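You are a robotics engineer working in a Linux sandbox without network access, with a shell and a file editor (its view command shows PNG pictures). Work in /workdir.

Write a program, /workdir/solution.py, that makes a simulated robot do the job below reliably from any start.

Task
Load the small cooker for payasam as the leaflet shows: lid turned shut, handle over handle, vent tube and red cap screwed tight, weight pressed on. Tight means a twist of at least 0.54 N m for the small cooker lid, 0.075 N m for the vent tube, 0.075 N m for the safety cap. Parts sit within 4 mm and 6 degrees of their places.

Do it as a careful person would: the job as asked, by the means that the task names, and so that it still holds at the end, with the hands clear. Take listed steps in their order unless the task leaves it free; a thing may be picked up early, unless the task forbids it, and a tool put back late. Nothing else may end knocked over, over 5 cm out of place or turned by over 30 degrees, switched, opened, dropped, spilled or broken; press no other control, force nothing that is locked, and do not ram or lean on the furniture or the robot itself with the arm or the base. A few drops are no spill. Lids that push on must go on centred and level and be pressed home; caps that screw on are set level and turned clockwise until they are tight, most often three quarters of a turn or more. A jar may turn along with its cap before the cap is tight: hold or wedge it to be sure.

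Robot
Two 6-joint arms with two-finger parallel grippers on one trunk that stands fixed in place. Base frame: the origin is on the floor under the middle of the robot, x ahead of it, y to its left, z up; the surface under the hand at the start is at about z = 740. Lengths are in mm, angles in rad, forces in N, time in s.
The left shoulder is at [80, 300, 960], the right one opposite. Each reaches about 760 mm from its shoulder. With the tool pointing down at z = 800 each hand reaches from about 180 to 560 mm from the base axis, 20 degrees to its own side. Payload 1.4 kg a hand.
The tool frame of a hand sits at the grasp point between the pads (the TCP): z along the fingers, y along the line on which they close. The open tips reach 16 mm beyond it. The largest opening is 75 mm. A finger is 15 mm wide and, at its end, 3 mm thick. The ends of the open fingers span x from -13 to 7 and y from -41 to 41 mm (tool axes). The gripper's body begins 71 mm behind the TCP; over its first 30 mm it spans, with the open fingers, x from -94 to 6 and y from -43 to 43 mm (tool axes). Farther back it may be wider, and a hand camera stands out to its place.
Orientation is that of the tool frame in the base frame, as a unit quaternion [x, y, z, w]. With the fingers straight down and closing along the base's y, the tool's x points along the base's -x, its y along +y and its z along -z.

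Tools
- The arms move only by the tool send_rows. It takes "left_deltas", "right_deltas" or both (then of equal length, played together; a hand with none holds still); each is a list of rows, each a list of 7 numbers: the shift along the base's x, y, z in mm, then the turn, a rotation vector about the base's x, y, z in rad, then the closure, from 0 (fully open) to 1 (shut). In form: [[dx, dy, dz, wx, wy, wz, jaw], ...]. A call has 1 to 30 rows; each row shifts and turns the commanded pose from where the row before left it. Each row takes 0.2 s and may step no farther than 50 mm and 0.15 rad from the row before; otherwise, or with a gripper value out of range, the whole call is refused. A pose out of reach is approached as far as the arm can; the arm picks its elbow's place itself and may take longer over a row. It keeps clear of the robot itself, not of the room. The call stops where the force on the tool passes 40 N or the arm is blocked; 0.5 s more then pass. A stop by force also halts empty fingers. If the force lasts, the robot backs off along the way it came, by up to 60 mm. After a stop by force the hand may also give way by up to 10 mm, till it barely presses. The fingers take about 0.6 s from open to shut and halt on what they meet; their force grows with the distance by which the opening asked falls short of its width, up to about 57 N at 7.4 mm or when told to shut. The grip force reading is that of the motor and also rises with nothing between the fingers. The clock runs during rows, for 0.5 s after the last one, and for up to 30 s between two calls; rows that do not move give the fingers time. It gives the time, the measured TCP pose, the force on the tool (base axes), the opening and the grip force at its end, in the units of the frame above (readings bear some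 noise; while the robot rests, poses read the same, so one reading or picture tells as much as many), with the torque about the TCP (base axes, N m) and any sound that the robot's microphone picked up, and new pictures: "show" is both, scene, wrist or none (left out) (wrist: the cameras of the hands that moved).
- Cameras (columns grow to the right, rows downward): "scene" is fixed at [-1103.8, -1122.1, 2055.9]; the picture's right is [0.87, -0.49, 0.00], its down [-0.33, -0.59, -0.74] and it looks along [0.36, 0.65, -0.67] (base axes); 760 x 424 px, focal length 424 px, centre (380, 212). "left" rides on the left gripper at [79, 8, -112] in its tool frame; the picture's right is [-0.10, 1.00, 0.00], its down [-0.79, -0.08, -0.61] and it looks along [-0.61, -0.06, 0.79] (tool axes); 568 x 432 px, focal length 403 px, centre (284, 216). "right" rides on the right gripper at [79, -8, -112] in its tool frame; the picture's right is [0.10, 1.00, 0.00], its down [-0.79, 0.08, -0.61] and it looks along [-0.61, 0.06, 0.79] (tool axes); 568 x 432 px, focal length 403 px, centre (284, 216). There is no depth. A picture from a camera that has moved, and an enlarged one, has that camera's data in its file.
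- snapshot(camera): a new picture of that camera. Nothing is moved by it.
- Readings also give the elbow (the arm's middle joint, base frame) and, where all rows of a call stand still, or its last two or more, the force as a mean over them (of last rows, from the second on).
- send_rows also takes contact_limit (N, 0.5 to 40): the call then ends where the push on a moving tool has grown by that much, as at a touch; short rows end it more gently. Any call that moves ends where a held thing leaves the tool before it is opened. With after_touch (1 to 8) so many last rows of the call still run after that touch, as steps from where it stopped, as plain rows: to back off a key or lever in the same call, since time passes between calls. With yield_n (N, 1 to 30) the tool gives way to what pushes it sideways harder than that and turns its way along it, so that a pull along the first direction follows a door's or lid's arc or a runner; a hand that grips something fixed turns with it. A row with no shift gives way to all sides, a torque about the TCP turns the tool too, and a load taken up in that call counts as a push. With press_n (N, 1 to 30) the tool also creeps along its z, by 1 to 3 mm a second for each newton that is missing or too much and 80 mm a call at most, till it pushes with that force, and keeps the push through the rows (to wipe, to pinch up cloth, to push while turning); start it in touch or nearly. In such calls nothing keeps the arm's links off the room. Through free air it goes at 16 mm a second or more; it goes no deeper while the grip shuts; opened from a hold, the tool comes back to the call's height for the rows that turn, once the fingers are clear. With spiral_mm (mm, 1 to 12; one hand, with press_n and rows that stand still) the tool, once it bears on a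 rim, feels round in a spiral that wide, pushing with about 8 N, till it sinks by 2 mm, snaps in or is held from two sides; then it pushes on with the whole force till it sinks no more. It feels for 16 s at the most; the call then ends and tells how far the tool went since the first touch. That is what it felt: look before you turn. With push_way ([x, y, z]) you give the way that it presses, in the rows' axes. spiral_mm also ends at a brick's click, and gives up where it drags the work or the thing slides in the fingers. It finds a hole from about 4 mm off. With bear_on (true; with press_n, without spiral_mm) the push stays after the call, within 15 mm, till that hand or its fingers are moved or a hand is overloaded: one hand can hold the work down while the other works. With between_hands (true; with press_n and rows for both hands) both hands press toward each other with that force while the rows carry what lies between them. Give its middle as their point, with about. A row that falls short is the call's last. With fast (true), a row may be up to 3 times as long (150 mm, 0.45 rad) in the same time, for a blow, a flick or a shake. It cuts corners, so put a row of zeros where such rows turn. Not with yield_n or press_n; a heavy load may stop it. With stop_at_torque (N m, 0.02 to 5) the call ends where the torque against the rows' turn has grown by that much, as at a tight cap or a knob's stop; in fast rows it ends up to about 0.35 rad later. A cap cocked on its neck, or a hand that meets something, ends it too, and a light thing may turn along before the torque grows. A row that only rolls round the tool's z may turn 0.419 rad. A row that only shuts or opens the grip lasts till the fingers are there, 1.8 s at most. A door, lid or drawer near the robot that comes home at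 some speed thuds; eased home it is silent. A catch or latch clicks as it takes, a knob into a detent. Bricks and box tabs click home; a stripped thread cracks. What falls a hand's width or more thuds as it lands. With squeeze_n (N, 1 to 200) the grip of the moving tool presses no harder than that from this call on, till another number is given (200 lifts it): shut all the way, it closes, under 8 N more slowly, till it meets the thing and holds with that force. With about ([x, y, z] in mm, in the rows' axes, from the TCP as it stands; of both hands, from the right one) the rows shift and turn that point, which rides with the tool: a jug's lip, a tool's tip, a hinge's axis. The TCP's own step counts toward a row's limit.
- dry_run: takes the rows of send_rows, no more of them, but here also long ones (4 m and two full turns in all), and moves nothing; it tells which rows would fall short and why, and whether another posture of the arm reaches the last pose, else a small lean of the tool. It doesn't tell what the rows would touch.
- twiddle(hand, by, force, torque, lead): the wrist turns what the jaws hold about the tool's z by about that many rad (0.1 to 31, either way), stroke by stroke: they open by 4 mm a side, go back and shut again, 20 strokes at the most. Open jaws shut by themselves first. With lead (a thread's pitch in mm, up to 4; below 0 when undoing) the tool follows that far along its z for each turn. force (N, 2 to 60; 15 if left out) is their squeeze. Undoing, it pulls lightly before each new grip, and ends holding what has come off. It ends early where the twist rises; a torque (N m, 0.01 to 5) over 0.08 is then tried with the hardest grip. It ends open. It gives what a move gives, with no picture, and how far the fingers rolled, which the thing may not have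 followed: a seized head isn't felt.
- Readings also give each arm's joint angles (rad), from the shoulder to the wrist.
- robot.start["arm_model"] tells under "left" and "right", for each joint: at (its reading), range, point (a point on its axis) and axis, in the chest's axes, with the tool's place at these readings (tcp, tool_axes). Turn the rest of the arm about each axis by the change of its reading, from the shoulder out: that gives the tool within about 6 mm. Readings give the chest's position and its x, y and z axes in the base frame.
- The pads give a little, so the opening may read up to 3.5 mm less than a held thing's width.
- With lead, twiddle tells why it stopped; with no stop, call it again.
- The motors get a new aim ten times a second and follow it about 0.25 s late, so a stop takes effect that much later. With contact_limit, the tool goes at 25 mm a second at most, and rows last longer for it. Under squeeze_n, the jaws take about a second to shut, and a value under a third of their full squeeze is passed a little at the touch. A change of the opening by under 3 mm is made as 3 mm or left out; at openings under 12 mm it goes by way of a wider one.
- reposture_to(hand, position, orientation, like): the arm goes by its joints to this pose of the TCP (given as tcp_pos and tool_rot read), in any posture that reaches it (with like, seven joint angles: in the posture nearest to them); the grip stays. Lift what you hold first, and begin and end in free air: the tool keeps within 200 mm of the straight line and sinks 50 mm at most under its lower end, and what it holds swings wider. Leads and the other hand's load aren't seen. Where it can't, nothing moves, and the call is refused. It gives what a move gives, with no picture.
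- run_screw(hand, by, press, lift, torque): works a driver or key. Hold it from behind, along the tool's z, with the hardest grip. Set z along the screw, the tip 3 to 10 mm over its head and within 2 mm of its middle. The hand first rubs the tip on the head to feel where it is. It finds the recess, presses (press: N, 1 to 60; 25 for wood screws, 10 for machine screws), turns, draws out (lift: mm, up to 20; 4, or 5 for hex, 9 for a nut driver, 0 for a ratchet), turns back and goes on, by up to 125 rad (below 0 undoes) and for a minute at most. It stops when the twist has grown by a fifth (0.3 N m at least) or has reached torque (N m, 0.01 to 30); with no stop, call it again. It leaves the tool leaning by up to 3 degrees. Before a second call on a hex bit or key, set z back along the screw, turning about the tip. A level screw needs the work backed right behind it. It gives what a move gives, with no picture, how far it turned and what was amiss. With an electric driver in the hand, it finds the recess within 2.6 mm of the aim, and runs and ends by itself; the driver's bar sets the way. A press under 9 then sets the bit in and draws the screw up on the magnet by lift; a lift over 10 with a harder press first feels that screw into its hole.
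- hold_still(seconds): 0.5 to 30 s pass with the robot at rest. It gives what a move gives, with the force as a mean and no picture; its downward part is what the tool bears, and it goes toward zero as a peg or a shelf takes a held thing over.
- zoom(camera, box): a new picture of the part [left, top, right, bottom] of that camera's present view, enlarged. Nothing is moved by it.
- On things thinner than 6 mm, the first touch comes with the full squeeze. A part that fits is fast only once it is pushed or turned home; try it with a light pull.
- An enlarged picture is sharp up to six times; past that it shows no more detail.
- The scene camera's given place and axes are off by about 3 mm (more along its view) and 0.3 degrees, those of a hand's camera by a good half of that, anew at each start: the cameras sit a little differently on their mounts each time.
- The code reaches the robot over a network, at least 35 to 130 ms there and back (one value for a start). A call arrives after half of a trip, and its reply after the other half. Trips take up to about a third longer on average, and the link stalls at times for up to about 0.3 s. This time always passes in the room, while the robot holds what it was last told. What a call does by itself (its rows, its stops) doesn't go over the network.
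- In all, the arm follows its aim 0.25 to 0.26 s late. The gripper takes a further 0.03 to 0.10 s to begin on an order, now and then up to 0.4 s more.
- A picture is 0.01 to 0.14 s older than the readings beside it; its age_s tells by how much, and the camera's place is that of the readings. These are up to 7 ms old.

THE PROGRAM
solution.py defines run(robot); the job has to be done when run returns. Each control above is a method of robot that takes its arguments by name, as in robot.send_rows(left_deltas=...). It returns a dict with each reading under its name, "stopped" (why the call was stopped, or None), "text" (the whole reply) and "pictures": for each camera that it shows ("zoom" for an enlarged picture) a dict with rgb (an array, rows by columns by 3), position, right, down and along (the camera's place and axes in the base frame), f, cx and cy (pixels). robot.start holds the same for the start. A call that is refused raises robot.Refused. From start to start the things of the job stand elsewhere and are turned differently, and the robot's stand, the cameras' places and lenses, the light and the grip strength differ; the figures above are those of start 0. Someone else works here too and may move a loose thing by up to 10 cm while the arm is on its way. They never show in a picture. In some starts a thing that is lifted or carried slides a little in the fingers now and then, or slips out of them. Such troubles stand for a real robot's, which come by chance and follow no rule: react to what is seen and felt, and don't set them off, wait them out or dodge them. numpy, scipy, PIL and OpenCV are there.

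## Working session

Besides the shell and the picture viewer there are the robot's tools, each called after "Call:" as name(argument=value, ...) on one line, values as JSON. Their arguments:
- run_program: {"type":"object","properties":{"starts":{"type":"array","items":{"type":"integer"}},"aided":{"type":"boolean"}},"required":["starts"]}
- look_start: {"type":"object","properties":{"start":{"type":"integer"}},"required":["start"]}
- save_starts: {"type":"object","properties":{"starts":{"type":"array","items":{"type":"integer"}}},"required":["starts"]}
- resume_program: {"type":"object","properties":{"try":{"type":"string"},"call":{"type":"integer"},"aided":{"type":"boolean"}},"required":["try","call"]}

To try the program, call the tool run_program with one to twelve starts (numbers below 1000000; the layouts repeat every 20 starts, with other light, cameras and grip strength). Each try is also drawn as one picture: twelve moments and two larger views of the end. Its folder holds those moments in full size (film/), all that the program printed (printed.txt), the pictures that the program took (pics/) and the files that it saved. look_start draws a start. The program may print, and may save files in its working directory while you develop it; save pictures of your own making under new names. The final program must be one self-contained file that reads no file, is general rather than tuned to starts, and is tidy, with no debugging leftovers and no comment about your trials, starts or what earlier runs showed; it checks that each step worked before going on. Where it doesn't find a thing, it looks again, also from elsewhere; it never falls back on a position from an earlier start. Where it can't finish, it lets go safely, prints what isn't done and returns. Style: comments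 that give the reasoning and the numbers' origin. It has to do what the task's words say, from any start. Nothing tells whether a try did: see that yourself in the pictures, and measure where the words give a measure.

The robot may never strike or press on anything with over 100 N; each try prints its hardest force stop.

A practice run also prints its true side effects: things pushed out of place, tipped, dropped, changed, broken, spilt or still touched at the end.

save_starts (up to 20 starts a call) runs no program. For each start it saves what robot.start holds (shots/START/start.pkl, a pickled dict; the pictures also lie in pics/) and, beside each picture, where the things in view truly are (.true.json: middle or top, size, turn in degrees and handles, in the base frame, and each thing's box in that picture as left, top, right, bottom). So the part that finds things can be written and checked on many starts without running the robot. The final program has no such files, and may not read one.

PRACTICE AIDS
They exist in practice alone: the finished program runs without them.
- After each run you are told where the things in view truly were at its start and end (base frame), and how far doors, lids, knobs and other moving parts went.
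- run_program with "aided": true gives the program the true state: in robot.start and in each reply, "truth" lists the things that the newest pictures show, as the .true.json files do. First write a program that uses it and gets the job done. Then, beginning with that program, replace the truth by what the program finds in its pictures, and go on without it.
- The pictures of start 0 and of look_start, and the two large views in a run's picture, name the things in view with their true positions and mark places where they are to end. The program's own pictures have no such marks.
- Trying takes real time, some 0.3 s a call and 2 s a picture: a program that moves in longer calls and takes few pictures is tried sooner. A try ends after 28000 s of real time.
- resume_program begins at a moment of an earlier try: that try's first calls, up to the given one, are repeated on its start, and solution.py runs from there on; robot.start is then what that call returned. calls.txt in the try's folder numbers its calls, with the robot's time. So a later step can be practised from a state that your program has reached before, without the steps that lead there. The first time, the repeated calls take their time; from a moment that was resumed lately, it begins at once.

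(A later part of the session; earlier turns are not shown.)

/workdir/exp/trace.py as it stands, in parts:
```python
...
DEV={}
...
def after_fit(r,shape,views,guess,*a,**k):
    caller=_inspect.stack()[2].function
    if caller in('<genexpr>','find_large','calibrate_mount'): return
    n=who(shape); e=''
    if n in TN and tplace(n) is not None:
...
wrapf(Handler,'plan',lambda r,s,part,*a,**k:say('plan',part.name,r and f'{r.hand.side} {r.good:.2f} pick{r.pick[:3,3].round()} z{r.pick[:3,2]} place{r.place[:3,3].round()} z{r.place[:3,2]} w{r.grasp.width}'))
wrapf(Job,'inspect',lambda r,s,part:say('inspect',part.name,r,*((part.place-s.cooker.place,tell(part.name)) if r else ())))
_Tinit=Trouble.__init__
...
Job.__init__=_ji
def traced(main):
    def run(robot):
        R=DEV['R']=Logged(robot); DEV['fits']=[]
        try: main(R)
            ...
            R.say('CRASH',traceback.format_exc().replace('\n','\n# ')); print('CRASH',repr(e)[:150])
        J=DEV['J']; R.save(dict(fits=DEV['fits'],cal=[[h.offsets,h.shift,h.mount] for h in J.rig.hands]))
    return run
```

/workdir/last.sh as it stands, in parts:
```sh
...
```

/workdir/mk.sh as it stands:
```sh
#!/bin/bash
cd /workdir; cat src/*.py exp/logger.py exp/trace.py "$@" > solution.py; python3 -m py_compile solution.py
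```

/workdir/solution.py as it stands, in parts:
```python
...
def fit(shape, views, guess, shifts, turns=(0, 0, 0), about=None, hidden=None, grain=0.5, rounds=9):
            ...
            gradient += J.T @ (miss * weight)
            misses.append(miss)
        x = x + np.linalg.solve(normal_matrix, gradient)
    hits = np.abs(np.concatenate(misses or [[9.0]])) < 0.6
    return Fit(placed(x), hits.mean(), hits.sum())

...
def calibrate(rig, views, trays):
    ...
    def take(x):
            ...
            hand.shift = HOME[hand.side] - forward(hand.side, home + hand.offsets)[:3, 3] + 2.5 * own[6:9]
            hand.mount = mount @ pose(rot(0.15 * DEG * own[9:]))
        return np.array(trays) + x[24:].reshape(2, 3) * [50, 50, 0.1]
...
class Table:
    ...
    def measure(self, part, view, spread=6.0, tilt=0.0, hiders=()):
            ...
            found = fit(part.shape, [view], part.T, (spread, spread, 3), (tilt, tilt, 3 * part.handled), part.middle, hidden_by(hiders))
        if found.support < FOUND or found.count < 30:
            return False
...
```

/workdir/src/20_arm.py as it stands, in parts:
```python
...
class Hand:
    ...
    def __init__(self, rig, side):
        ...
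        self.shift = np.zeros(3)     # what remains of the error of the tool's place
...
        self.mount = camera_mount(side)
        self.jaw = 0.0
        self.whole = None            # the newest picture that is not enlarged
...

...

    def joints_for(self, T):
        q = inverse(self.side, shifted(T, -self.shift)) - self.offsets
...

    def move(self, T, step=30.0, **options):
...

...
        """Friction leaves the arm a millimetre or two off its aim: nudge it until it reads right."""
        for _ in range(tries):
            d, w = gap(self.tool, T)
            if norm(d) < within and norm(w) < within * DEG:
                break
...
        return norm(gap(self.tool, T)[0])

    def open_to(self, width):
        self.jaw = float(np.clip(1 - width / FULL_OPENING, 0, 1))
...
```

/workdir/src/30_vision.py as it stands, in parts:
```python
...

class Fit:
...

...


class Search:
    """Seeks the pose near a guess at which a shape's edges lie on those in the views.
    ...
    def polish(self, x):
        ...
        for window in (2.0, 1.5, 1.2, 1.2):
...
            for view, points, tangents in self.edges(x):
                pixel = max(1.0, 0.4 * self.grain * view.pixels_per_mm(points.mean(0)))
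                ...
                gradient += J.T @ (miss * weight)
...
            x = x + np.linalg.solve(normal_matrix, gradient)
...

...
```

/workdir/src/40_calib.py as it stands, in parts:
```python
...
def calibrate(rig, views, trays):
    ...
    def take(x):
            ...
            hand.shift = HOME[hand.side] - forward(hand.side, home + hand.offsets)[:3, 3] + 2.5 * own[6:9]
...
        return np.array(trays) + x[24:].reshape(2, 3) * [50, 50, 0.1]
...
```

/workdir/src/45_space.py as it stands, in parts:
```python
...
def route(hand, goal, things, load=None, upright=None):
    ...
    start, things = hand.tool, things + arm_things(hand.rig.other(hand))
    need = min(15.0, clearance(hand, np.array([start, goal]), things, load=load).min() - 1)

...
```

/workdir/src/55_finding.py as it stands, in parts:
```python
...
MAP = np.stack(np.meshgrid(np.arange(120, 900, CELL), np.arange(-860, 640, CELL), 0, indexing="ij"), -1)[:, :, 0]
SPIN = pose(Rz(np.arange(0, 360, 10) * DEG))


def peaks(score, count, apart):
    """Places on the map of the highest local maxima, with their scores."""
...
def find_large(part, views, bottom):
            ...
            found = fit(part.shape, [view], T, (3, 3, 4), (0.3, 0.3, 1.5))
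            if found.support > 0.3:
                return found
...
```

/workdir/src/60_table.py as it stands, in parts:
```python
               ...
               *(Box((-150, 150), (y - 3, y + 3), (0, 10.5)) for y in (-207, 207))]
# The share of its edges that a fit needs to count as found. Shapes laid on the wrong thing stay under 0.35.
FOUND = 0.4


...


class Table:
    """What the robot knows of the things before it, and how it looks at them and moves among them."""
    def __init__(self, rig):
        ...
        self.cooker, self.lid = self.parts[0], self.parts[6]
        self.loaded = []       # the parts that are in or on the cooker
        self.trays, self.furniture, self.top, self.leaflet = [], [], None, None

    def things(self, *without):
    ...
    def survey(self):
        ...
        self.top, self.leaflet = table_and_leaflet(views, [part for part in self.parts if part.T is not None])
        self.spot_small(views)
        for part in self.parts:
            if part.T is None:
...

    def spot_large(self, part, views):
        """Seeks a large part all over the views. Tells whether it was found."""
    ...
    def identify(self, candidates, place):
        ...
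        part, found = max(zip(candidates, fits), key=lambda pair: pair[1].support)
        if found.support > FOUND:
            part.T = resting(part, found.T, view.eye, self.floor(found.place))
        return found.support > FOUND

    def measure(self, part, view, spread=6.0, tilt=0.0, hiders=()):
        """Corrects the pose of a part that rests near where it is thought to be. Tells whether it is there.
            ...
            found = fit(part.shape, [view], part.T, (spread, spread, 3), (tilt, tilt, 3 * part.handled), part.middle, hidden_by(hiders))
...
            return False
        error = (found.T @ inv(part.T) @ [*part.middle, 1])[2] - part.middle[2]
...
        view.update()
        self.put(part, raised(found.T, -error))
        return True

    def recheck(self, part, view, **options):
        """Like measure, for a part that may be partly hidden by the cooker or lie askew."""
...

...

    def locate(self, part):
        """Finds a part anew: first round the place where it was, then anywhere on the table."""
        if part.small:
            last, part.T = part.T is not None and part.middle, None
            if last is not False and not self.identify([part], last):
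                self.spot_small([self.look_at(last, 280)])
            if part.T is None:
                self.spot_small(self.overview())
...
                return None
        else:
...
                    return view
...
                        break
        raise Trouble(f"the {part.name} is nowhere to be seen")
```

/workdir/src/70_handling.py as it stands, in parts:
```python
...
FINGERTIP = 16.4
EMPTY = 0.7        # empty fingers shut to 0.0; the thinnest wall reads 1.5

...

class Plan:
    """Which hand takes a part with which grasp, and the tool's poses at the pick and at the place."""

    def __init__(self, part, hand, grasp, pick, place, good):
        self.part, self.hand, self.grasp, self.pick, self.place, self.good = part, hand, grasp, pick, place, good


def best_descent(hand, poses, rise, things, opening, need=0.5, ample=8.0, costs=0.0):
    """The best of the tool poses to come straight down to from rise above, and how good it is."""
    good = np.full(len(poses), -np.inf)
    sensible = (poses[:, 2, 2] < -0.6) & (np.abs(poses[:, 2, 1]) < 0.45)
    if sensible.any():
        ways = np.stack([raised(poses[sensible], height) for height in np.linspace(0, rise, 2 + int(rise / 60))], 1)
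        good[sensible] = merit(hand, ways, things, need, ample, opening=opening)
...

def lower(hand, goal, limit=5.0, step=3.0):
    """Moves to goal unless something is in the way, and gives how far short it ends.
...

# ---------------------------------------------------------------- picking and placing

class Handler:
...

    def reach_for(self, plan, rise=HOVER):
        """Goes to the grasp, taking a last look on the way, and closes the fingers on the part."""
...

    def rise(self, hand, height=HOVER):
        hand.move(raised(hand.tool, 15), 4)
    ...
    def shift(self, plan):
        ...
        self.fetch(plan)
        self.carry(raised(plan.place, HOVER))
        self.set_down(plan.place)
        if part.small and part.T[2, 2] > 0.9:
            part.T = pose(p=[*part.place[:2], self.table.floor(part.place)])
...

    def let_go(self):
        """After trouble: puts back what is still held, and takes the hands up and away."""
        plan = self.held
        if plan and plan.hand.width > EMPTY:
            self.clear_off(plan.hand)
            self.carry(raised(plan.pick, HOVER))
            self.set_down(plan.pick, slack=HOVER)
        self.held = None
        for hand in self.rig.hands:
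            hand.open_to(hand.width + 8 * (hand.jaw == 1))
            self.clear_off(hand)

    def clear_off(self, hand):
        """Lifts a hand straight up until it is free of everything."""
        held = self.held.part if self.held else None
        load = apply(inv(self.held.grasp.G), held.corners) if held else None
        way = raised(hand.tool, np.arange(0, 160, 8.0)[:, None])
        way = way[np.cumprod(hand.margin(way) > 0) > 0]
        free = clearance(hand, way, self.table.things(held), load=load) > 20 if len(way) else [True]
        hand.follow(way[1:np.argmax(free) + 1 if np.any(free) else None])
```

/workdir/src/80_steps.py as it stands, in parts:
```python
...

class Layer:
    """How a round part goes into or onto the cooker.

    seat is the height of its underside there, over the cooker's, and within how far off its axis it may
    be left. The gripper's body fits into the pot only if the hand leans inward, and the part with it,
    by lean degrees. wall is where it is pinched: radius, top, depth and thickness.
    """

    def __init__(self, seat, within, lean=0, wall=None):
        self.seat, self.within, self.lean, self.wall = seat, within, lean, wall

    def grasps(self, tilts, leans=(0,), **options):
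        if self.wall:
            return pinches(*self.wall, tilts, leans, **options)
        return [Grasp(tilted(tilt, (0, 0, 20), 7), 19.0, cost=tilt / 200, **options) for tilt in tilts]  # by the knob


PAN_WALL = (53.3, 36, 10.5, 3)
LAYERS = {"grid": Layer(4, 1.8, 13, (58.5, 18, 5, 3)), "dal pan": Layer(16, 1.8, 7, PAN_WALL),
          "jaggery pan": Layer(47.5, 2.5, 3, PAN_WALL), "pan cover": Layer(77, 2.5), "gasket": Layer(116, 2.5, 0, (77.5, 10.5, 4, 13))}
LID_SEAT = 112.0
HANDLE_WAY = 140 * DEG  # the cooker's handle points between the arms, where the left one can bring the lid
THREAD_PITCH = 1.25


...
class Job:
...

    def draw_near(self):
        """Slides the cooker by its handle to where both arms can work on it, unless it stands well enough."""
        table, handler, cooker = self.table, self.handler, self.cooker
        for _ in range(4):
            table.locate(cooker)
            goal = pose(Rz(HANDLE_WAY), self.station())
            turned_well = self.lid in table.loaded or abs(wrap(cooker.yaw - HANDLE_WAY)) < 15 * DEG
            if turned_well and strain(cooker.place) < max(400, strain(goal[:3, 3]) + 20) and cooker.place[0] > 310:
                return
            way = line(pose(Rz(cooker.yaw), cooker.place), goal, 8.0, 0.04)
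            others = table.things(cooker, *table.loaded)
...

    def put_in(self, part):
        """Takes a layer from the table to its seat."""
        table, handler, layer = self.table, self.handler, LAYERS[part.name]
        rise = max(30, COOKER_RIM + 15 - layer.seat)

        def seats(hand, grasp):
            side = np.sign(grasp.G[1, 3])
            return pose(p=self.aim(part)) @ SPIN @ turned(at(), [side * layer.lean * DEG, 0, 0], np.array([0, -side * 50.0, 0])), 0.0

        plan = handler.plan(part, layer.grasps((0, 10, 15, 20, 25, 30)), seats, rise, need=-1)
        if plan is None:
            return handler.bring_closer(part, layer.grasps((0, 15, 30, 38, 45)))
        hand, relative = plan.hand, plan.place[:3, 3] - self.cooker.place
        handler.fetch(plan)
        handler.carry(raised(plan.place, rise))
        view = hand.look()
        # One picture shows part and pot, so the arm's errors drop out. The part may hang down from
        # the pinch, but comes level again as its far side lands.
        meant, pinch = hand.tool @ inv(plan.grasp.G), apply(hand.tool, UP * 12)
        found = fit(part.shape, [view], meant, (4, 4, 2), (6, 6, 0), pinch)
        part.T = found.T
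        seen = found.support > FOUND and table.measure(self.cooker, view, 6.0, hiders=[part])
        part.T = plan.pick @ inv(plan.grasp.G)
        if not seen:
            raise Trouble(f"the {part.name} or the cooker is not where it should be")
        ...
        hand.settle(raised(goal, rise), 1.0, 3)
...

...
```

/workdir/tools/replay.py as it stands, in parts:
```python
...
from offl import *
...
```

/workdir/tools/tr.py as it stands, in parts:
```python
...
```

```bash
cd /workdir && python3 - <<'E'
import re
def sub(f,a,b):
    s=open(f).read(); assert s.count(a)==1,(f,a,s.count(a)); open(f,'w').write(s.replace(a,b))
def between(f,a,b,new):
    s=open(f).read(); i=s.index(a); j=s.index(b,i) if b else len(s); open(f,'w').write(s[:i]+new+s[j:])

# arm
between('src/20_arm.py','    def move(self','    def open_to','''    def move(self, T, step=30.0, **options):
        """A straight move. A last row at rest lets the lagging arm arrive before it is read."""
        return self.follow([*line(self.tool, T, step), T], **options)

    def settle(self, T, within=0.6, tries=3):
        """Friction leaves the arm a millimetre or two off its aim: nudge it until it reads right."""
        for _ in range(tries):
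            d, w = gap(self.tool, T)
            if norm(d) < within and norm(w) < within * DEG:
                break
            self.move(T)
        return norm(gap(self.tool, T)[0])

''')
sub('src/20_arm.py','''        self.mount = camera_mount(side)
''','''        self.drift = 0.0             # the share of that in height which was found after the calibration
        self.mount = camera_mount(side)
''')
sub('src/20_arm.py','''    def joints_for(self, T):''','''    def correct_height(self, error):
        """Takes note that the tool is that much lower than reckoned. In all that is never over 7 mm."""
        change = np.clip(self.drift - error, -7, 7) - self.drift
        self.drift, self.shift = self.drift + change, self.shift + UP * change

    def joints_for(self, T):''')
sub('src/40_calib.py','''            hand.mount = mount @ pose(rot(0.15 * DEG * own[9:]))''','''            hand.mount, hand.drift = mount @ pose(rot(0.15 * DEG * own[9:])), 0.0''')

# vision: which points were hit
between('src/30_vision.py','class Fit:','class Search','''class Fit:
    """A fitted pose, with the points of the shape that are in view and which of them lie on edges."""

    def __init__(self, T, points, hits):
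        self.T, self.place, self.points, self.hits = T, T[:3, 3], points, hits
        self.count = int(hits.sum())
        self.support = self.count / (len(hits) + 3)


''')
sub('src/30_vision.py','''            normal_matrix, gradient, misses = np.diag(self.spread ** -2.0), -x / self.spread ** 2, [[9.0]]
            for view, points, tangents in self.edges(x):''','''            normal_matrix, gradient = np.diag(self.spread ** -2.0), -x / self.spread ** 2
            tried, misses = np.zeros((0, 3)), np.zeros(0)
            for view, points, tangents in self.edges(x):''')
sub('src/30_vision.py','''                misses.append(miss)
            x = x + np.linalg.solve(normal_matrix, gradient)
        hits = np.abs(np.concatenate(misses)) < 0.6
        return Fit(self.placed(x), hits.mean(), hits.sum())''','''                tried, misses = np.vstack([tried, points]), np.append(misses, miss)
            x = x + np.linalg.solve(normal_matrix, gradient)
        return Fit(self.placed(x), tried, np.abs(misses) < 0.6)''')

# table
sub('src/60_table.py','''        self.spot_small(views)

''','''        self.spot_small(views)
        for part in self.parts:
            if part.T is None:
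                self.locate(part)

''')
between('src/60_table.py','        if found.support < FOUND or found.count < 30:','    def recheck','''        if not borne_out(part, found):
            return False
        error = (found.T @ inv(part.T) @ [*part.middle, 1])[2] - part.middle[2]
        view.hand.correct_height(error)
        view.update()
        self.put(part, raised(found.T, -error))
        return True

''')
sub('src/60_table.py','''class Table:''','''def borne_out(part, found):
    """Whether a fit is to be trusted. A pot's circles fit at any turn, so its handle has to show, too."""
    handle = found.hits[norm((found.points - found.place)[:, :2]) > 97]
    return found.support > FOUND and found.count >= 30 and (not part.handled or handle.sum() >= max(5, 0.25 * len(handle)))


class Table:''')
between('src/60_table.py','    def locate(self',None,'''    def look_over(self, part, hands=None):
        """A view that takes in a whole large part, handle and all."""
        return self.look_at(apply(part.T, [35 * part.handled, 0, part.circles[0][1]]), 150 + 1.5 * part.radius, hands)

    def locate(self, part):
        """Finds a part anew: first round the place where it was, then anywhere on the table."""
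        if part.small:
            last, part.T = part.T is not None and part.middle, None
            if last is not False and not self.identify([part], last):
                self.spot_small([self.look_at(last, 280)])
            if part.T is None:
                self.spot_small(self.overview())
            if part.T is not None:
                return None
        else:
            for search in ("near", "near", "everywhere", "near", None)[2 * (part.T is None):]:
                view = part.T is not None and self.look_over(part)
                if view and self.recheck(part, view):
                    return view
                if search and not (search == "near" and view and self.spot_large(part, [view])):
                    if not self.spot_large(part, self.overview()):
                        break
        raise Trouble(f"the {part.name} is nowhere to be seen")
''')
E
sed -n '/def locate/,$p' src/60_table.py | tail -3
```

```text
                    if not self.spot_large(part, self.overview()):
                        break
        raise Trouble(f"the {part.name} is nowhere to be seen")
```

```bash
cd /workdir && python3 tools/tr.py 027_start1 "dal pan" 203 240 | head -8; python3 tools/rs.py 027_start1 204 208; grep -c "left the tool" runs/027_start*/log.txt; grep -n "left the tool" runs/027_start1/log.txt | grep -v '#' | cut -c1-60; cat runs/027_start1/printed.txt | tail -5 | cut -c1-400
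```

```text
205 dal pan [447.0, -367.0, 762.0] 108.0 0
206 dal pan [447.0, -366.0, 801.0] 107.0 0
207 dal pan [443.0, -312.0, 769.0] 106.0 8
230 dal pan [444.0, -297.0, 773.0] 123.0 4
231 dal pan [438.0, -300.0, 810.0] 122.0 2
232 dal pan [499.0, -147.0, 916.0] 53.0 6
233 dal pan [486.0, -67.0, 909.0] 33.0 7
234 dal pan [482.0, -69.0, 904.0] 33.0 7
204 r 6 cmd [  0.4   0.5 -17.7] got [ -0.4   0.3 -16.2] F [-0.5  0.6  0.4] w 23.4 5.0  dt1.8
205 r 3 cmd [0. 0. 0.] got [ 0.  -0.2 -1. ] F [-0.7 -0.7  0.5] w 3.1   dt1.4
206 r 6 cmd [ 1.2  0.4 44.5] got [ 0.1  1.5 40.2] F [-0.1 -0.4 -3.4] w 3.1   dt1.9
207 r 21 cmd [ 36.5 291.2 103.9] got [ 1.8 -0.7 87.3] F [ 0.4  0.5 -0.8] w 0.0  stopped in row 5 (right hand): dt1.4
208 l 1 cmd [0. 0. 0.] got [0. 0. 0.] F [-1.2  0.1  0. ] w 8.0   dt0.8
runs/027_start0/log.txt:2
runs/027_start1/log.txt:2
276:207 t421.7 send_rows right {'right_deltas': 21} p[445.5,
```

```bash
cd /workdir && cat > tools/ed.py <<'E'
def sub(f,a,b):
    f='/workdir/'+f; s=open(f).read(); assert s.count(a)==1,(f,a,s.count(a)); open(f,'w').write(s.replace(a,b))
def between(f,a,b,new):
    f='/workdir/'+f; s=open(f).read(); i=s.index(a); j=s.index(b,i) if b else len(s); open(f,'w').write(s[:i]+new+s[j:])
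E
python3 - <<'E'
import sys; sys.path.insert(0,'tools')
from ed import *
T='src/60_table.py'; F='src/55_finding.py'; H='src/70_handling.py'
between(T,'# The share of its edges that a fit needs','class Table:','\n\n')
sub(F,'''def peaks(score''','''# The share of its edges that a fit needs to count as found. Shapes laid on the wrong thing stay under 0.35.
FOUND = 0.4


def borne_out(found, least=FOUND, handle=False):
    """Whether a fit is to be trusted. A pot's circles fit at any turn, so a handle in view has to fit, too."""
    far = found.hits[norm((found.points - found.place)[:, :2]) > 97]
    return found.support > least and found.count >= 25 and (far.mean() > 0.25 if len(far) >= 10 else not handle)


def peaks(score''')
sub(F,'''SPIN = pose(Rz(np.arange(0, 360, 10) * DEG))


''','''SPIN = pose(Rz(np.arange(0, 360, 10) * DEG))
''')
sub(F,'''            if found.support > 0.3:''','''            if borne_out(found, 0.3, part.handled):''')
between(T,'    def measure(self',None,'''    def measure(self, part, view, spread=6.0):
        """Corrects the pose of a part that rests near where it is thought to be. Tells whether it is there."""
        if part is self.cooker and self.lid in self.loaded:
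            part = self.lid
        if part.small:
            lying = part.T[2, 2] < 0.9
            view = view.hand.zoom(part.middle, 22 + 1.5 * spread)
            found = fit(part.shape, [view], part.T, (spread, spread, 2), (2 * lying, 2 * lying, 6 * lying), part.middle, grain=0.25)
        else:
            tall = [] if part is self.lid else [self.cooker, *self.loaded[4:], self.carried]
            hidden = hidden_by([thing for thing in tall if thing not in (part, None) and thing.T is not None])
            found = fit(part.shape, [view], part.T, (spread, spread, 3), (0, 0, 3 * part.handled), part.middle, hidden)
            if part is not self.cooker and part not in self.loaded:
                # What has been dropped may rest askew on a tray's rim.
                askew = fit(part.shape, [view], part.T, (spread, spread, 5), (5, 5, 3 * part.handled), part.middle, hidden)
                if borne_out(askew) and (askew.support > found.support + 0.15 or part.T[2, 2] < np.cos(2 * DEG)):
                    part.T = askew.T
                    return True
        if not borne_out(found):
            return False
        # The part's height is known from what it rests on, so what the fit finds amiss there is the arm's own error.
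        error = apply(found.T @ inv(part.T), part.middle)[2] - part.middle[2]
        view.hand.correct_height(error)
        view.update()
        self.put(part, raised(found.T, -error))
        return True

    def look_over(self, part, hands=None):
        """A view that takes in a whole large part, handle and all."""
        return self.look_at(apply(part.T, [35 * part.handled, 0, part.circles[0][1]]), 150 + 1.5 * part.radius, hands)

    def locate(self, part):
        """Finds a part anew: first round the place where it was, then anywhere on the table. Gives a view of a large one."""
        if part.small:
            last, part.T = None if part.T is None else part.middle, None
            if last is not None and not self.identify([part], last):
                self.spot_small([self.look_at(last, 280)])
            if part.T is None:
                self.spot_small(self.overview())
            if part.T is not None:
                return None
        else:
            for near in (True, True, False, False):
                view = part.T is not None and self.look_over(part)
                if view and self.measure(part, view):
                    return view
                if not (near and view and self.spot_large(part, [view])) and not self.spot_large(part, self.overview()):
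                    break
        raise Trouble(f"the {part.name} is nowhere to be seen")
''')
sub(T,'''        self.loaded = []       # the parts that are in or on the cooker
''','''        self.loaded = []       # the parts that are in or on the cooker
        self.carried = None    # the part that is in a hand
''')
sub(T,'''        if found.support > FOUND:
            part.T = resting(part, found.T, view.eye, self.floor(found.place))
        return found.support > FOUND''','''        if borne_out(found):
            part.T = resting(part, found.T, view.eye, self.floor(found.place))
        return borne_out(found)''')
sub('src/45_space.py','need = min(15.0, clearance','need = min(22.0, clearance')

sub(H,'EMPTY = 0.7        # empty fingers shut to 0.0; the thinnest wall reads 1.5','EMPTY = 0.4        # empty fingers shut to 0.0; the thinnest wall reads 0.8 or more')
between(H,'class Plan:','def best_descent','''class Plan:
    """Which hand takes a part with which grasp, and the tool's poses at the pick and at the place."""

    def __init__(self, part, hand, grasp, pick, place, good):
        self.part, self.hand, self.grasp, self.pick, self.place, self.good = part, hand, grasp, pick, place, good
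        self.G = grasp.G  # how the part really hangs in the fingers, once that has been seen

    @property
    def load(self):
        return apply(inv(self.G), self.part.corners)


''')
between(H,'def lower(','# ---------------------------------------------------------------- picking','''def lower(hand, goal, step=4.0):
    """Moves gently to goal unless something is in the way, and gives how far short it ends.

    The joints' friction can pass for a touch of 10 N, so such a stop is followed by a firmer try.
    """
    for limit in (10, 18):
        if not hand.move(goal, step, contact_limit=limit):
            break
    return norm(gap(hand.tool, goal)[0])


''')
between(H,'    def reach_for(','    def rise(','''    def reach_for(self, plan):
        """Goes to the grasp and closes the fingers. It comes down only when two looks in a row agree."""
        hand, part = plan.hand, plan.part
        self.table.park(self.rig.other(hand))
        hand.open_to(plan.grasp.opening)
        self.failed.append(plan.pick)
        self.table.go(hand, raised(plan.pick, HOVER))
        relative, last = inv(part.T) @ plan.pick, None
        for _ in range(4):
            if not self.table.measure(part, hand.look(), 6.0 if last is None else 3.0):
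                break
            plan.pick = part.T @ relative
            if last is not None and norm(plan.pick[:3, 3] - last) < 2.0:
                return self.close_on(plan)
            last = plan.pick[:3, 3]
            hand.move(raised(plan.pick, 24), 10)
            hand.settle(raised(plan.pick, 24), 1.0, 2)
        raise Trouble(f"the {part.name} is not where it was")

    def close_on(self, plan):
        hand, part, grasp = plan.hand, plan.part, plan.grasp
        if lower(hand, plan.pick) > 5 or hand.settle(plan.pick, 0.8, 2) > 3:
            raise Trouble(f"the fingers met something beside the {part.name}")
        if not max(EMPTY, grasp.width - 5) < hand.grip(grasp.squeeze) < grasp.width + 4:
            raise Trouble(f"the fingers did not close on the {part.name} as they should")
        self.failed = self.failed[:-1]

    def fetch(self, plan):
        self.reach_for(plan)
        self.held, self.table.carried = plan, plan.part
        plan.hand.move(raised(plan.pick, HOVER), 8)
        self.check_grip()
        if not plan.part.small:
            self.regard(plan.hand.look())

    def check_grip(self):
        if self.held.hand.width < max(EMPTY, self.held.grasp.width - 6):
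            raise Trouble(f"the {self.held.part.name} slipped out of the fingers")

    def regard(self, view):
        """Notes how the held part hangs: it droops from a pinch, and may have slid."""
        plan, part = self.held, self.held.part
        shifts, turns = ((1.5, 1.5, 1.5), (3, 3, 0)) if part.small else ((3, 3, 2), (5, 5, 3))
        for wider in (1, 2.5):
            found = fit(part.shape, [view], view.tool @ inv(plan.G), wider * np.array(shifts), wider * np.array(turns),
                        apply(view.tool, UP * 12), grain=0.25 if part.small else 0.5)
            if borne_out(found, 0.3):
                part.T, plan.G = found.T, inv(found.T) @ view.tool
                return
        raise Trouble(f"the {part.name} does not hang in the fingers as it should")

    def carry(self, hand, goal):
        """Takes a hand, with the part that it may hold, to a tool pose. A pan has to stay level on the way."""
        if self.held is None:
            return self.table.go(hand, goal)
        part = self.held.part
        self.table.go(hand, goal, [part], self.held.load, self.held.G[2, :3] if part.face in ("yellow", "brown") else None)
        self.check_grip()

    def peek(self, hand, near):
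        """Measures the cooker from a posture like the tool pose near, so that the arm errs alike in both.

        Right over the cooker the camera would look past it. So the hand stands back and aside
        until the cooker shows beside the fingers and their load.
        """
        table, cooker, load = self.table, self.table.cooker, self.held.load if self.held else None
        view = hand.look() if self.held is None else self.last_view
        free = view.free.copy()
        if self.held:
            ahead = load[apply(inv(hand.mount), load)[:, 2] > 20]
            cv2.fillPoly(free, [cv2.convexHull(np.round(view.project(apply(view.tool, ahead))).astype(np.int32))], 0)
        back, side, up, yaw = grid_of(np.arange(0, 201, 40.0), np.arange(-150, 151, 50.0), (0, 45, 90), np.arange(-60, 61, 20) * DEG)
        facing = bearing(near[:3, :3] @ hand.mount[:3, 2])
        poses = pose(Rz(yaw) @ near[:3, :3], near[:3, 3] + np.stack([-back, side, up], 1) @ Rz(facing).T)
        rim = apply(cooker.T, ring(87, COOKER_RIM, 12)[:, 0])
        share = sample(free, view.project(apply(view.tool @ inv(poses), rim))).mean(1)
        change = np.abs(hand.joints_for(poses) - hand.joints_for(near))[:, :5].sum(1)
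        good = 3 * np.minimum(share, 0.8) - 0.4 * change - norm(poses[:, :3, 3] - near[:3, 3]) / 500
        best = np.argsort(-good)[:200]
        good = good[best] + 0.5 * merit(hand, poses[best, None], table.things(table.carried), 12, 25, load=load)
        if good.max() == -np.inf:
            raise Trouble("the hand finds no place to look at the cooker from")
        self.carry(hand, poses[best[good.argmax()]])
        view = hand.look()
        if self.held:
            self.regard(view)
        if not table.measure(cooker, view):
            raise Trouble("the cooker is not where it was")

    def set_down(self, goal, slack=7.0):
        """Lowers the held part to a tool pose and lets go."""
        hand, part, grasp = self.held.hand, self.held.part, self.held.grasp
        if lower(hand, raised(goal, 12), 8) < slack:
            hand.settle(raised(goal, 12))
            self.check_grip()
            lower(hand, raised(goal, -1.5), 2)
        if norm(gap(hand.tool, goal)[0]) > slack:
            raise Trouble(f"the {part.name} met something on its way down")
        hand.open_to(hand.width + (14 if part.small or part.handled else 7))
        part.T, self.held, self.table.carried = goal @ inv(grasp.G), None, None

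''')
sub(H,'''        view = hand.look() if self.held is None else self.last_view
''','''        view = View(hand, hand.whole)  # only its geometry is used
''')
sub(H,'''        self.carry(raised(plan.place, HOVER))
        self.set_down(plan.place)
''','''        self.carry(plan.hand, raised(plan.place, HOVER))
        self.set_down(plan.place)
''')
between(H,'    def let_go(',None,'''    def let_go(self):
        """After trouble: puts back what is still held, and takes the hands up and away."""
        plan = self.held
        if plan and plan.hand.width > EMPTY:
            self.clear_off(plan.hand)
            self.carry(plan.hand, raised(plan.pick, HOVER))
            self.set_down(plan.pick, slack=HOVER)
        if plan:
            plan.part.T = plan.pick @ inv(plan.grasp.G)
        self.held = self.table.carried = None
        for hand in self.rig.hands:
            if hand.jaw == 1:
                hand.open_to(hand.width + 8)
            self.clear_off(hand)

    def clear_off(self, hand):
        """Lifts a hand straight up until it is free of everything."""
        way = raised(hand.tool, np.arange(0, 180, 8.0)[:, None])
        way = way[:1 + int(np.cumprod(hand.margin(way[1:]) > 0).sum())]
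        free = clearance(hand, way, self.table.things(self.table.carried), load=self.held.load if self.held else None) > 20
        hand.follow(way[1:free.argmax() + 1 if free.any() else None])
''')

S='src/80_steps.py'
between(S,'class Layer:','LID_SEAT','''class Layer:
    """How a round part goes into or onto the cooker.

    seat is the height of its underside there, over the cooker's, and within how far off its axis it may
    be left. The gripper's body fits into the pot only if the hand leans inward, and the part with it,
    by lean degrees. wall is where it is pinched: radius, top, depth and thickness. From there its far
    side droops by up to droop mm.
    """

    def __init__(self, seat, within, lean=0, wall=None, droop=0):
        self.seat, self.within, self.lean, self.wall = seat, within, lean, wall
        self.rise = max(30, COOKER_RIM + 15 + droop - seat)

    def grasps(self, tilts, leans=(0,), **options):
        if self.wall:
            return pinches(*self.wall, tilts, leans, **options)
        return [Grasp(tilted(tilt, (0, 0, 20), 7), 19.0, cost=tilt / 200, **options) for tilt in tilts]  # by the knob


PAN_WALL = (53.3, 36, 10.5, 3)
LAYERS = {"grid": Layer(4, 1.8, 13, (58.5, 18, 7.5, 3), 15), "dal pan": Layer(16, 1.8, 7, PAN_WALL, 5),
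          "jaggery pan": Layer(47.5, 2.5, 3, PAN_WALL, 5), "pan cover": Layer(77, 2.5),
          "gasket": Layer(116, 2.5, 0, (77.5, 10.5, 5.5, 13), 20)}
''')
between(S,'    def draw_near(','            way = line(pose','''    def draw_near(self):
        """Slides the cooker by its handle to where both arms can work on it, and gives a view of it there."""
        table, handler, cooker = self.table, self.handler, self.cooker
        for _ in range(4):
            view = table.locate(cooker)
            goal = pose(Rz(HANDLE_WAY), self.station())
            turned_well = self.lid in table.loaded or abs(wrap(cooker.yaw - HANDLE_WAY)) < 15 * DEG
            if turned_well and strain(cooker.place) < max(410, strain(goal[:3, 3]) + 30) and cooker.place[0] > 310:
                return view
''')
between(S,'    def put_in(',None,'''    def put_in(self, part):
        """Takes a layer from the table to its seat."""
        handler, layer = self.handler, LAYERS[part.name]

        def seats(hand, grasp):
            side = np.sign(grasp.G[1, 3])
            return pose(p=self.aim(part)) @ SPIN @ turned(at(), [side * layer.lean * DEG, 0, 0], np.array([0, -side * 50.0, 0])), 0.0

        plan = handler.plan(part, layer.grasps((0, 10, 15, 20, 25, 30)), seats, layer.rise, need=-1)
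        if plan is None:
            return handler.bring_closer(part, layer.grasps((0, 15, 30, 38, 45)))
        hand, relative = plan.hand, plan.place[:3, 3] - self.cooker.place
        handler.fetch(plan)
        handler.peek(hand, raised(plan.place, layer.rise))
        # The part droops from the pinch, but comes round again as its far side lands.
        meant, hanging = plan.place @ inv(plan.grasp.G), plan.place @ inv(plan.G)
        landed = turned(hanging, rotvec(swing(hanging[:3, 2], meant[:3, 2])), apply(plan.place, UP * 12))
        goal = pose(plan.place[:3, :3], self.cooker.place + relative - (landed - meant)[:3, 3])
        handler.carry(hand, raised(goal, layer.rise))
        hand.settle(raised(goal, layer.rise), 1.0, 2)
        handler.set_down(goal)
        part.T = pose(p=self.aim(part))
        handler.rise(hand, layer.rise + 10)

    def inspect(self, part, view):
        """Notes a layer's pose in a view into the cooker, and tells whether it is there at all."""
        guess = pose(p=self.cooker.place + UP * LAYERS[part.name].seat)
        top = UP * part.circles[0][1]
        found = fit(part.shape, [view], guess, (4, 4, 2), (2, 2, 0), apply(guess, top), hidden_by([self.cooker]))
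        there = borne_out(found) and (not part.face or face_of(view, apply(found.T, top - UP * 6)) == part.face)
        if there:
            part.T = found.T
        return there

    def nudge(self, part):
        """Takes a layer that sits off its place lightly by the wall and slides it there."""
        handler, layer = self.handler, LAYERS[part.name]
        way = (self.aim(part) - part.place) * [1, 1, 0]
        plan = handler.plan(part, layer.grasps((0, 15, 25), (0, 6, 12, 18), spare=10, squeeze=10), None, layer.rise, need=-1)
        if plan is None:
            raise Trouble(f"the {part.name} sits off its place and no hand can get at it")
        hand, relative = plan.hand, plan.pick[:3, 3] - self.cooker.place
        self.table.park(self.rig.other(hand))
        hand.open_to(plan.grasp.opening)
        handler.peek(hand, raised(plan.pick, layer.rise))
        plan.pick = pose(plan.pick[:3, :3], self.cooker.place + relative)
        handler.carry(hand, raised(plan.pick, layer.rise))
        hand.settle(raised(plan.pick, layer.rise), 1.0, 2)
        lower(hand, raised(plan.pick, 15), 8)
        hand.settle(raised(plan.pick, 15))
        handler.failed.append(plan.pick)
        handler.close_on(plan)
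        hand.settle(shifted(plan.pick, way), 0.5, 4)
        hand.open_to(hand.width + 7)
        handler.rise(hand, layer.rise + 10)

    def load(self, part):
        """Gets a layer into its place. The longer that takes, the nearer to the task's 4 mm it is let be."""
        nudges = 0
        for _ in range(8):
            if not self.inspect(part, self.draw_near()):
                self.table.locate(part)
                self.put_in(part)
                continue
            off = norm((part.place - self.aim(part))[:2])
            level = angle_between(part.T[:3, 2], UP) < 3 * DEG
            if level and off < min(3.5, LAYERS[part.name].within + 0.5 * nudges):
                self.table.loaded.append(part)
                return
            self.nudge(part)
            nudges += 1
        raise Trouble(f"the {part.name} does not come to sit right")
''')
E
cat > exp/m1.py <<'E'
@traced
def run(R):
    J=begin(R)
    for p in J.layers:
        if p in J.table.loaded: continue
        for k in range(4):
            try: J.load(p); break
            except Trouble: J.handler.let_go()
        else: print('failed',p.name); break
        checkpoint(p.name)
    J.table.park(*J.rig.hands)
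E
python3 - <<'E'
import sys; sys.path.insert(0,'/workdir/tools')
from ed import *
sub('exp/trace.py',"lambda r,s,part:say('inspect'","lambda r,s,part,*a:say('inspect'")
sub('exp/trace.py',"def traced(main):",'''def state_of(J):
    t=J.table
    return dict(cal=[(h.offsets,h.shift,h.mount,h.drift,h.jaw) for h in J.rig.hands],T=[p.T for p in t.parts],loaded=[p.name for p in t.loaded],trays=t.trays,top=t.top,
        leaflet=t.leaflet and (t.leaflet.solids[0].low,t.leaflet.solids[0].high,t.leaflet.T))
def checkpoint(name):
    DEV['cp'][name]=(len(DEV['R'].log),pickle.dumps(state_of(DEV['J']))); say('CHECKPOINT',name)
def begin(R):
    J=Job(R); t=J.table
    if 'STATE' not in globals():
        t.survey(); checkpoint('survey'); return J
    s=pickle.loads(STATE)
    for h,c in zip(J.rig.hands,s['cal']): h.offsets,h.shift,h.mount,h.drift,h.jaw=c; h.look()
    for p,T in zip(t.parts,s['T']): p.T=T
    t.loaded=[p for n in s['loaded'] for p in t.parts if p.name==n]; t.trays=s['trays']; t.top=s['top']
    t.furniture=[Thing("tray", TRAY_SOLIDS, pose(Rz(yaw), (x, y, TABLE))) for x, y, yaw in t.trays]
    if s['leaflet']: t.leaflet=Thing('leaflet',[Box(*np.array(s['leaflet'][:2]).T)],s['leaflet'][2])
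    return J
def traced(main):''')
sub('exp/trace.py',"DEV['fits']=[]","DEV['fits']=[]; DEV['cp']={}")
sub('exp/trace.py',"R.save(dict(fits=DEV['fits'],","R.save(dict(fits=DEV['fits'],cp=DEV['cp'],")
sub('exp/trace.py',"    if caller in('<genexpr>','find_large','calibrate_mount'): return\n    n=who(shape)","    if caller in('<genexpr>','find_large','calibrate_mount'): return\n    n=who(shape)")
E
cat > tools/cp.py <<'E'
# cp.py RUN NAME -> exp/state.py ; prints the call to resume from (relative to that run's own start)
import sys,pickle
st,log,ex=pickle.load(open(f'/workdir/runs/{sys.argv[1]}/log.pkl','rb'))
n,s=ex['cp'][sys.argv[2]]; open('/workdir/exp/state.py','w').write('STATE='+repr(s)+'\n'); print(n)
E
./mk.sh exp/m1.py
```

```text
(no output)
```

Call:
run_program(starts=[0,1,2], aided=true)

```text
start 0: the program ran to its end; ended at 239 s after 124 calls; force stops 0; side effects: none; picture: runs/028_start0/film.png
truly, at the start (base frame, mm): small cooker middle [395.0, -180.0, 801.0], turned 180.0 degrees; cooker grid middle [454.0, 11.0, 753.0], turned 84.0 degrees; dal pan middle [310.0, -365.0, 762.0], turned 90.0 degrees; jaggery pan middle [460.0, -365.0, 762.0], turned 90.0 degrees; pan cover middle [295.0, 29.0, 757.0], turned 84.0 degrees; rubber gasket middle [439.0, -609.0, 749.0], turned -110.0 degrees; small cooker lid middle [397.0, 215.0, 769.0], turned -96.0 degrees; vent tube middle [561.0, -339.0, 750.0], turned 65.0 degrees; safety cap middle [418.0, -455.0, 751.0], turned -110.0 degrees; whistle weight middle [222.0, -461.0, 752.0], turned 89.0 degrees; green tray middle [390.0, 159.0, 746.0], turned -96.0 degrees; green tray middle [385.0, -505.0, 746.0], turned -90.0 degrees; cooker leaflet middle [702.0, -187.0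, 873.0], turned -93.0 degrees
truly, at the end (base frame, mm): small cooker middle [314.0, -119.0, 801.0], turned 140.0 degrees; cooker grid middle [344.0, -148.0, 753.0], turned 75.0 degrees; dal pan middle [310.0, -365.0, 762.0], turned 90.0 degrees; jaggery pan middle [460.0, -365.0, 762.0], turned 90.0 degrees; pan cover middle [295.0, 29.0, 757.0], turned 84.0 degrees; rubber gasket middle [439.0, -609.0, 749.0], turned -110.0 degrees; small cooker lid middle [397.0, 215.0, 769.0], turned -96.0 degrees; vent tube middle [561.0, -339.0, 750.0], turned 65.0 degrees; safety cap middle [418.0, -455.0, 751.0], turned -110.0 degrees; whistle weight middle [222.0, -461.0, 752.0], turned 89.0 degrees; green tray middle [385.0, -505.0, 746.0], turned -90.0 degrees; green tray middle [390.0, 159.0, 746.0], turned -96.0 degrees
failed grid

start 1: the program ran to its end; ended at 378 s after 179 calls; force stops 0; side effects: none; picture: runs/028_start1/film.png
truly, at the start (base frame, mm): small cooker middle [495.0, -180.0, 801.0], turned -180.0 degrees; cooker grid middle [583.0, 10.0, 753.0], turned 86.0 degrees; dal pan middle [434.0, -368.0, 762.0], turned 92.0 degrees; jaggery pan middle [583.0, -362.0, 762.0], turned 92.0 degrees; pan cover middle [441.0, 6.0, 758.0], turned -5.0 degrees; rubber gasket middle [517.0, -605.0, 749.0], turned 92.0 degrees; small cooker lid middle [518.0, 212.0, 769.0], turned -94.0 degrees; vent tube middle [639.0, -457.0, 754.0], turned -116.0 degrees; safety cap middle [424.0, -448.0, 751.0], turned -3.0 degrees; whistle weight middle [402.0, -534.0, 756.0], turned 28.0 degrees; green tray middle [513.0, 156.0, 746.0], turned -94.0 degrees; green tray middle [513.0, -505.0, 746.0], turned -88.0 degrees
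truly, at the end (base frame, mm): small cooker middle [339.0, -124.0, 801.0], turned 140.0 degrees; cooker grid middle [596.0, 42.0, 753.0], turned 101.0 degrees; dal pan middle [434.0, -368.0, 762.0], turned 92.0 degrees; jaggery pan middle [583.0, -362.0, 762.0], turned 92.0 degrees; rubber gasket middle [517.0, -605.0, 749.0], turned 92.0 degrees; small cooker lid middle [518.0, 212.0, 769.0], turned -94.0 degrees; vent tube middle [639.0, -457.0, 754.0], turned -116.0 degrees; safety cap middle [424.0, -448.0, 751.0], turned -3.0 degrees; whistle weight middle [402.0, -534.0, 756.0], turned 28.0 degrees; green tray middle [513.0, -505.0, 746.0], turned -88.0 degrees; green tray middle [513.0, 155.0, 746.0], turned -94.0 degrees
failed grid

start 2: the program ran to its end; ended at 258 s after 123 calls; force stops 0; side effects: none; picture: runs/028_start2/film.png
truly, at the start (base frame, mm): small cooker middle [445.0, -130.0, 801.0], turned -180.0 degrees; cooker grid middle [549.0, 56.0, 753.0], turned 91.0 degrees; dal pan middle [360.0, -315.0, 762.0], turned 90.0 degrees; jaggery pan middle [497.0, -302.0, 762.0], turned 90.0 degrees; pan cover middle [374.0, 56.0, 758.0], turned -30.0 degrees; rubber gasket middle [467.0, -560.0, 749.0], turned 90.0 degrees; small cooker lid middle [437.0, 308.0, 769.0], turned 144.0 degrees; vent tube middle [616.0, -338.0, 750.0], turned -80.0 degrees; safety cap middle [346.0, -500.0, 751.0], turned 104.0 degrees; whistle weight middle [373.0, -424.0, 756.0], turned -143.0 degrees; green tray middle [435.0, -455.0, 746.0], turned -90.0 degrees; green tray middle [467.0, 195.0, 746.0], turned -89.0 degrees
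truly, at the end (base frame, mm): small cooker middle [320.0, -92.0, 801.0], turned 140.0 degrees; cooker grid middle [350.0, -115.0, 753.0], turned 50.0 degrees; dal pan middle [360.0, -315.0, 762.0], turned 90.0 degrees; jaggery pan middle [497.0, -302.0, 762.0], turned 90.0 degrees; rubber gasket middle [467.0, -560.0, 749.0], turned 90.0 degrees; small cooker lid middle [437.0, 308.0, 769.0], turned 144.0 degrees; vent tube middle [616.0, -338.0, 750.0], turned -80.0 degrees; safety cap middle [346.0, -500.0, 751.0], turned 104.0 degrees; whistle weight middle [373.0, -424.0, 756.0], turned -143.0 degrees; green tray middle [435.0, -455.0, 746.0], turned -90.0 degrees; green tray middle [467.0, 195.0, 746.0], turned -89.0 degrees
failed grid
```

```bash
cd /workdir; ./last.sh 028_start0 56 50 130; echo; ./last.sh 028_start2 85 24 130
```

```text
58 fit measure cooker r s0.68 n59 d[-0.98 -0.48 1.28] tilt0.0 err[-0.77 -1.01 1.28]
60 fit measure cooker r s0.64 n58 d[1.3 -0.39 -1.01] tilt0.0 err[0.52 -1.39 -1.01]
61 lower 2.9 [-1.5 -0.6 3.9]
63 TROUBLE the fingers met something beside the cooker
67 fit measure cooker r s0.75 n201 d[0.45 -0.27 -0.94] tilt0.0 err[-0.03 -1.67 -0.94]
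67 plan cooker right 3.00 pick[297. -182. 843.] z[-0. -0. -1.] place[230. -46. 843.] z[0. 0. -1.] w30.0
70 fit measure cooker r s0.63 n63 d[-0.53 0.36 1.27] tilt0.0 err[-0.56 -1.31 1.27]
72 fit measure cooker r s0.60 n59 d[1.98 0.14 -1.54] tilt0.0 err[1.42 -1.17 -1.54]
74 fit measure cooker r s0.58 n56 d[0.49 -0.58 0.19] tilt0.0 err[1.91 -1.75 0.19]
75 lower 1.2 [-0.9 -0.1 0.9]
77 grip 29.2 [-0.6 -0.9 0.5]
84 fit measure cooker r s0.75 n175 d[1.63 -3.92 0.61] tilt0.0 err[-0.89 -2.07 0.61]
84 fit inspect grid r s0.23 n57 d[9.52 4.87 0.8] tilt0.4 err[-99.21 -154.19 0.8]
84 inspect grid False
87 fit measure grid r s0.78 n192 d[-0.77 -2.4 1.21] tilt0.0 err[-2.92 2.05 1.21]
87 fit measure grid r s0.84 n207 d[-0.79 -2.47 1.26] tilt2.1 err[-2.95 1.98 1.26]
87 plan grid right 1.94 pick[453. 72. 772.] z[0.34 -0. -0.94] place[364. -102. 795.] z[0.39 0.08 -0.92] w3
90 fit measure grid r s0.76 n105 d[3.12 -0.45 -0.16] tilt0.0 err[0.2 1.6 -0.16]
90 fit measure grid r s0.88 n118 d[-0.25 -0.34 2.67] tilt1.3 err[-3.17 1.71 2.67]
94 fit measure grid r s0.72 n90 d[1.28 -1.39 -0.72] tilt0.0 err[1.48 0.2 -0.72]
94 fit measure grid r s0.84 n104 d[-1.47 -1.36 1.47] tilt1.1 err[-1.27 0.24 1.47]
96 lower 4.8 [-0.4 3. 8.7]
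99 grip 2.7 [-3.8 -1.8 15.4]
101 fit regard grid r s0.26 n30 d[-2.22 -3.99 5.01] tilt4.5 err[-11.72 -3.96 15.3]
101 fit regard grid r s0.76 n94 d[7.59 0.76 -7.04] tilt5.1 err[-1.91 0.78 3.24]
103 fit regard grid r s0.82 n102 d[0.44 -0.15 -0.68] tilt17.0 err[1.29 -1.66 -1.02]
103 fit measure cooker r s0.51 n103 d[-0.72 0.5 -1.48] tilt0.0 err[-1.62 -1.56 -1.48]
106 lower 1.4 [-1. 0.7 0.4]
110 lower 3.6 [-0.2 0.3 2.]
116 fit measure cooker r s0.79 n183 d[0.83 -0.33 1.3] tilt0.0 err[-0.79 -1.9 1.3]
116 fit inspect grid r s0.82 n203 d[-3.56 -1.45 -2.28] tilt1.2 err[-2.18 -1.35 -2.28]
116 inspect grid True [-3.56 -1.45 1.72] TRUE[-2.17 -2. 4.] y75 t0
116 plan grid None
116 TROUBLE the grid sits off its place and no hand can get at it
119 fit measure cooker r s0.77 n180 d[0.04 -0.13 -0.15] tilt0.0 err[-0.75 -2.02 -0.15]
119 fit inspect grid r s0.85 n212 d[-3.42 -1.19 -2.13] tilt0.9 err[-2. -1.21 -2.13]
119 inspect grid True [-3.42 -1.19 1.87] TRUE[-2.17 -2. 4.] y75 t0
119 plan grid None
119 TROUBLE the grid sits off its place and no hand can get at it
122 fit measure cooker r s0.78 n183 d[-0.23 -0.1 -0.12] tilt0.0 err[-0.98 -2.13 -0.12]
122 fit inspect grid r s0.82 n203 d[-3.62 -1.32 -2.16] tilt1.0 err[-2.42 -1.44 -2.16]
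122 inspect grid True [-3.62 -1.32 1.84] TRUE[-2.17 -2. 4.] y75 t0
122 plan grid None
122 TROUBLE the grid sits off its place and no hand can get at it

88 fit measure grid l s0.70 n109 d[0.14 -0.93 0.81] tilt0.0 err[0.03 -5.49 0.81]
88 fit measure grid l s0.77 n123 d[1.15 -1.13 0.08] tilt0.5 err[1.04 -5.69 0.08]
89 lower 2.5 [-3.7 1.6 0.7]
92 grip 1.8 [-1.9 0.7 4.4]
94 fit regard grid l s0.72 n107 d[10.96 3.49 -12.09] tilt9.1 err[1.93 -1.52 0.64]
96 fit regard grid l s0.85 n126 d[-0.32 -0.38 -0.46] tilt22.2 err[1.21 -2. 2.33]
96 fit measure cooker l s0.59 n155 d[-6.53 -3.35 4.95] tilt0.0 err[-4.03 -2.39 4.95]
100 lower 3.8 [0.1 -0.3 -0.3]
104 lower 3.4 [0.3 0. 1.9]
112 fit measure cooker r s0.76 n179 d[6.12 4.94 -0.33] tilt0.0 err[2.09 2.55 -0.33]
112 fit inspect grid r s0.88 n219 d[-3.95 4.71 -2.39] tilt1.0 err[0.31 3.26 -2.39]
112 inspect grid True [-3.95 4.71 1.61] TRUE[-2.17 4. 4.] y50 t0
112 plan grid None
112 TROUBLE the grid sits off its place and no hand can get at it
115 fit measure cooker r s0.81 n186 d[0.07 -0.13 0.16] tilt0.0 err[2.16 2.42 0.16]
115 fit inspect grid r s0.84 n209 d[-4.01 4.81 -2.28] tilt0.7 err[0.33 3.23 -2.28]
115 inspect grid True [-4.01 4.81 1.72] TRUE[-2.17 4. 4.] y50 t0
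115 plan grid None
115 TROUBLE the grid sits off its place and no hand can get at it
118 fit measure cooker r s0.79 n180 d[0.16 0.05 -0.01] tilt0.0 err[2.32 2.47 -0.01]
118 fit inspect grid r s0.86 n215 d[-3.88 4.62 -2.25] tilt1.0 err[0.61 3.09 -2.25]
118 inspect grid True [-3.88 4.62 1.75] TRUE[-2.17 4. 4.] y50 t0
118 plan grid None
118 TROUBLE the grid sits off its place and no hand can get at it
```

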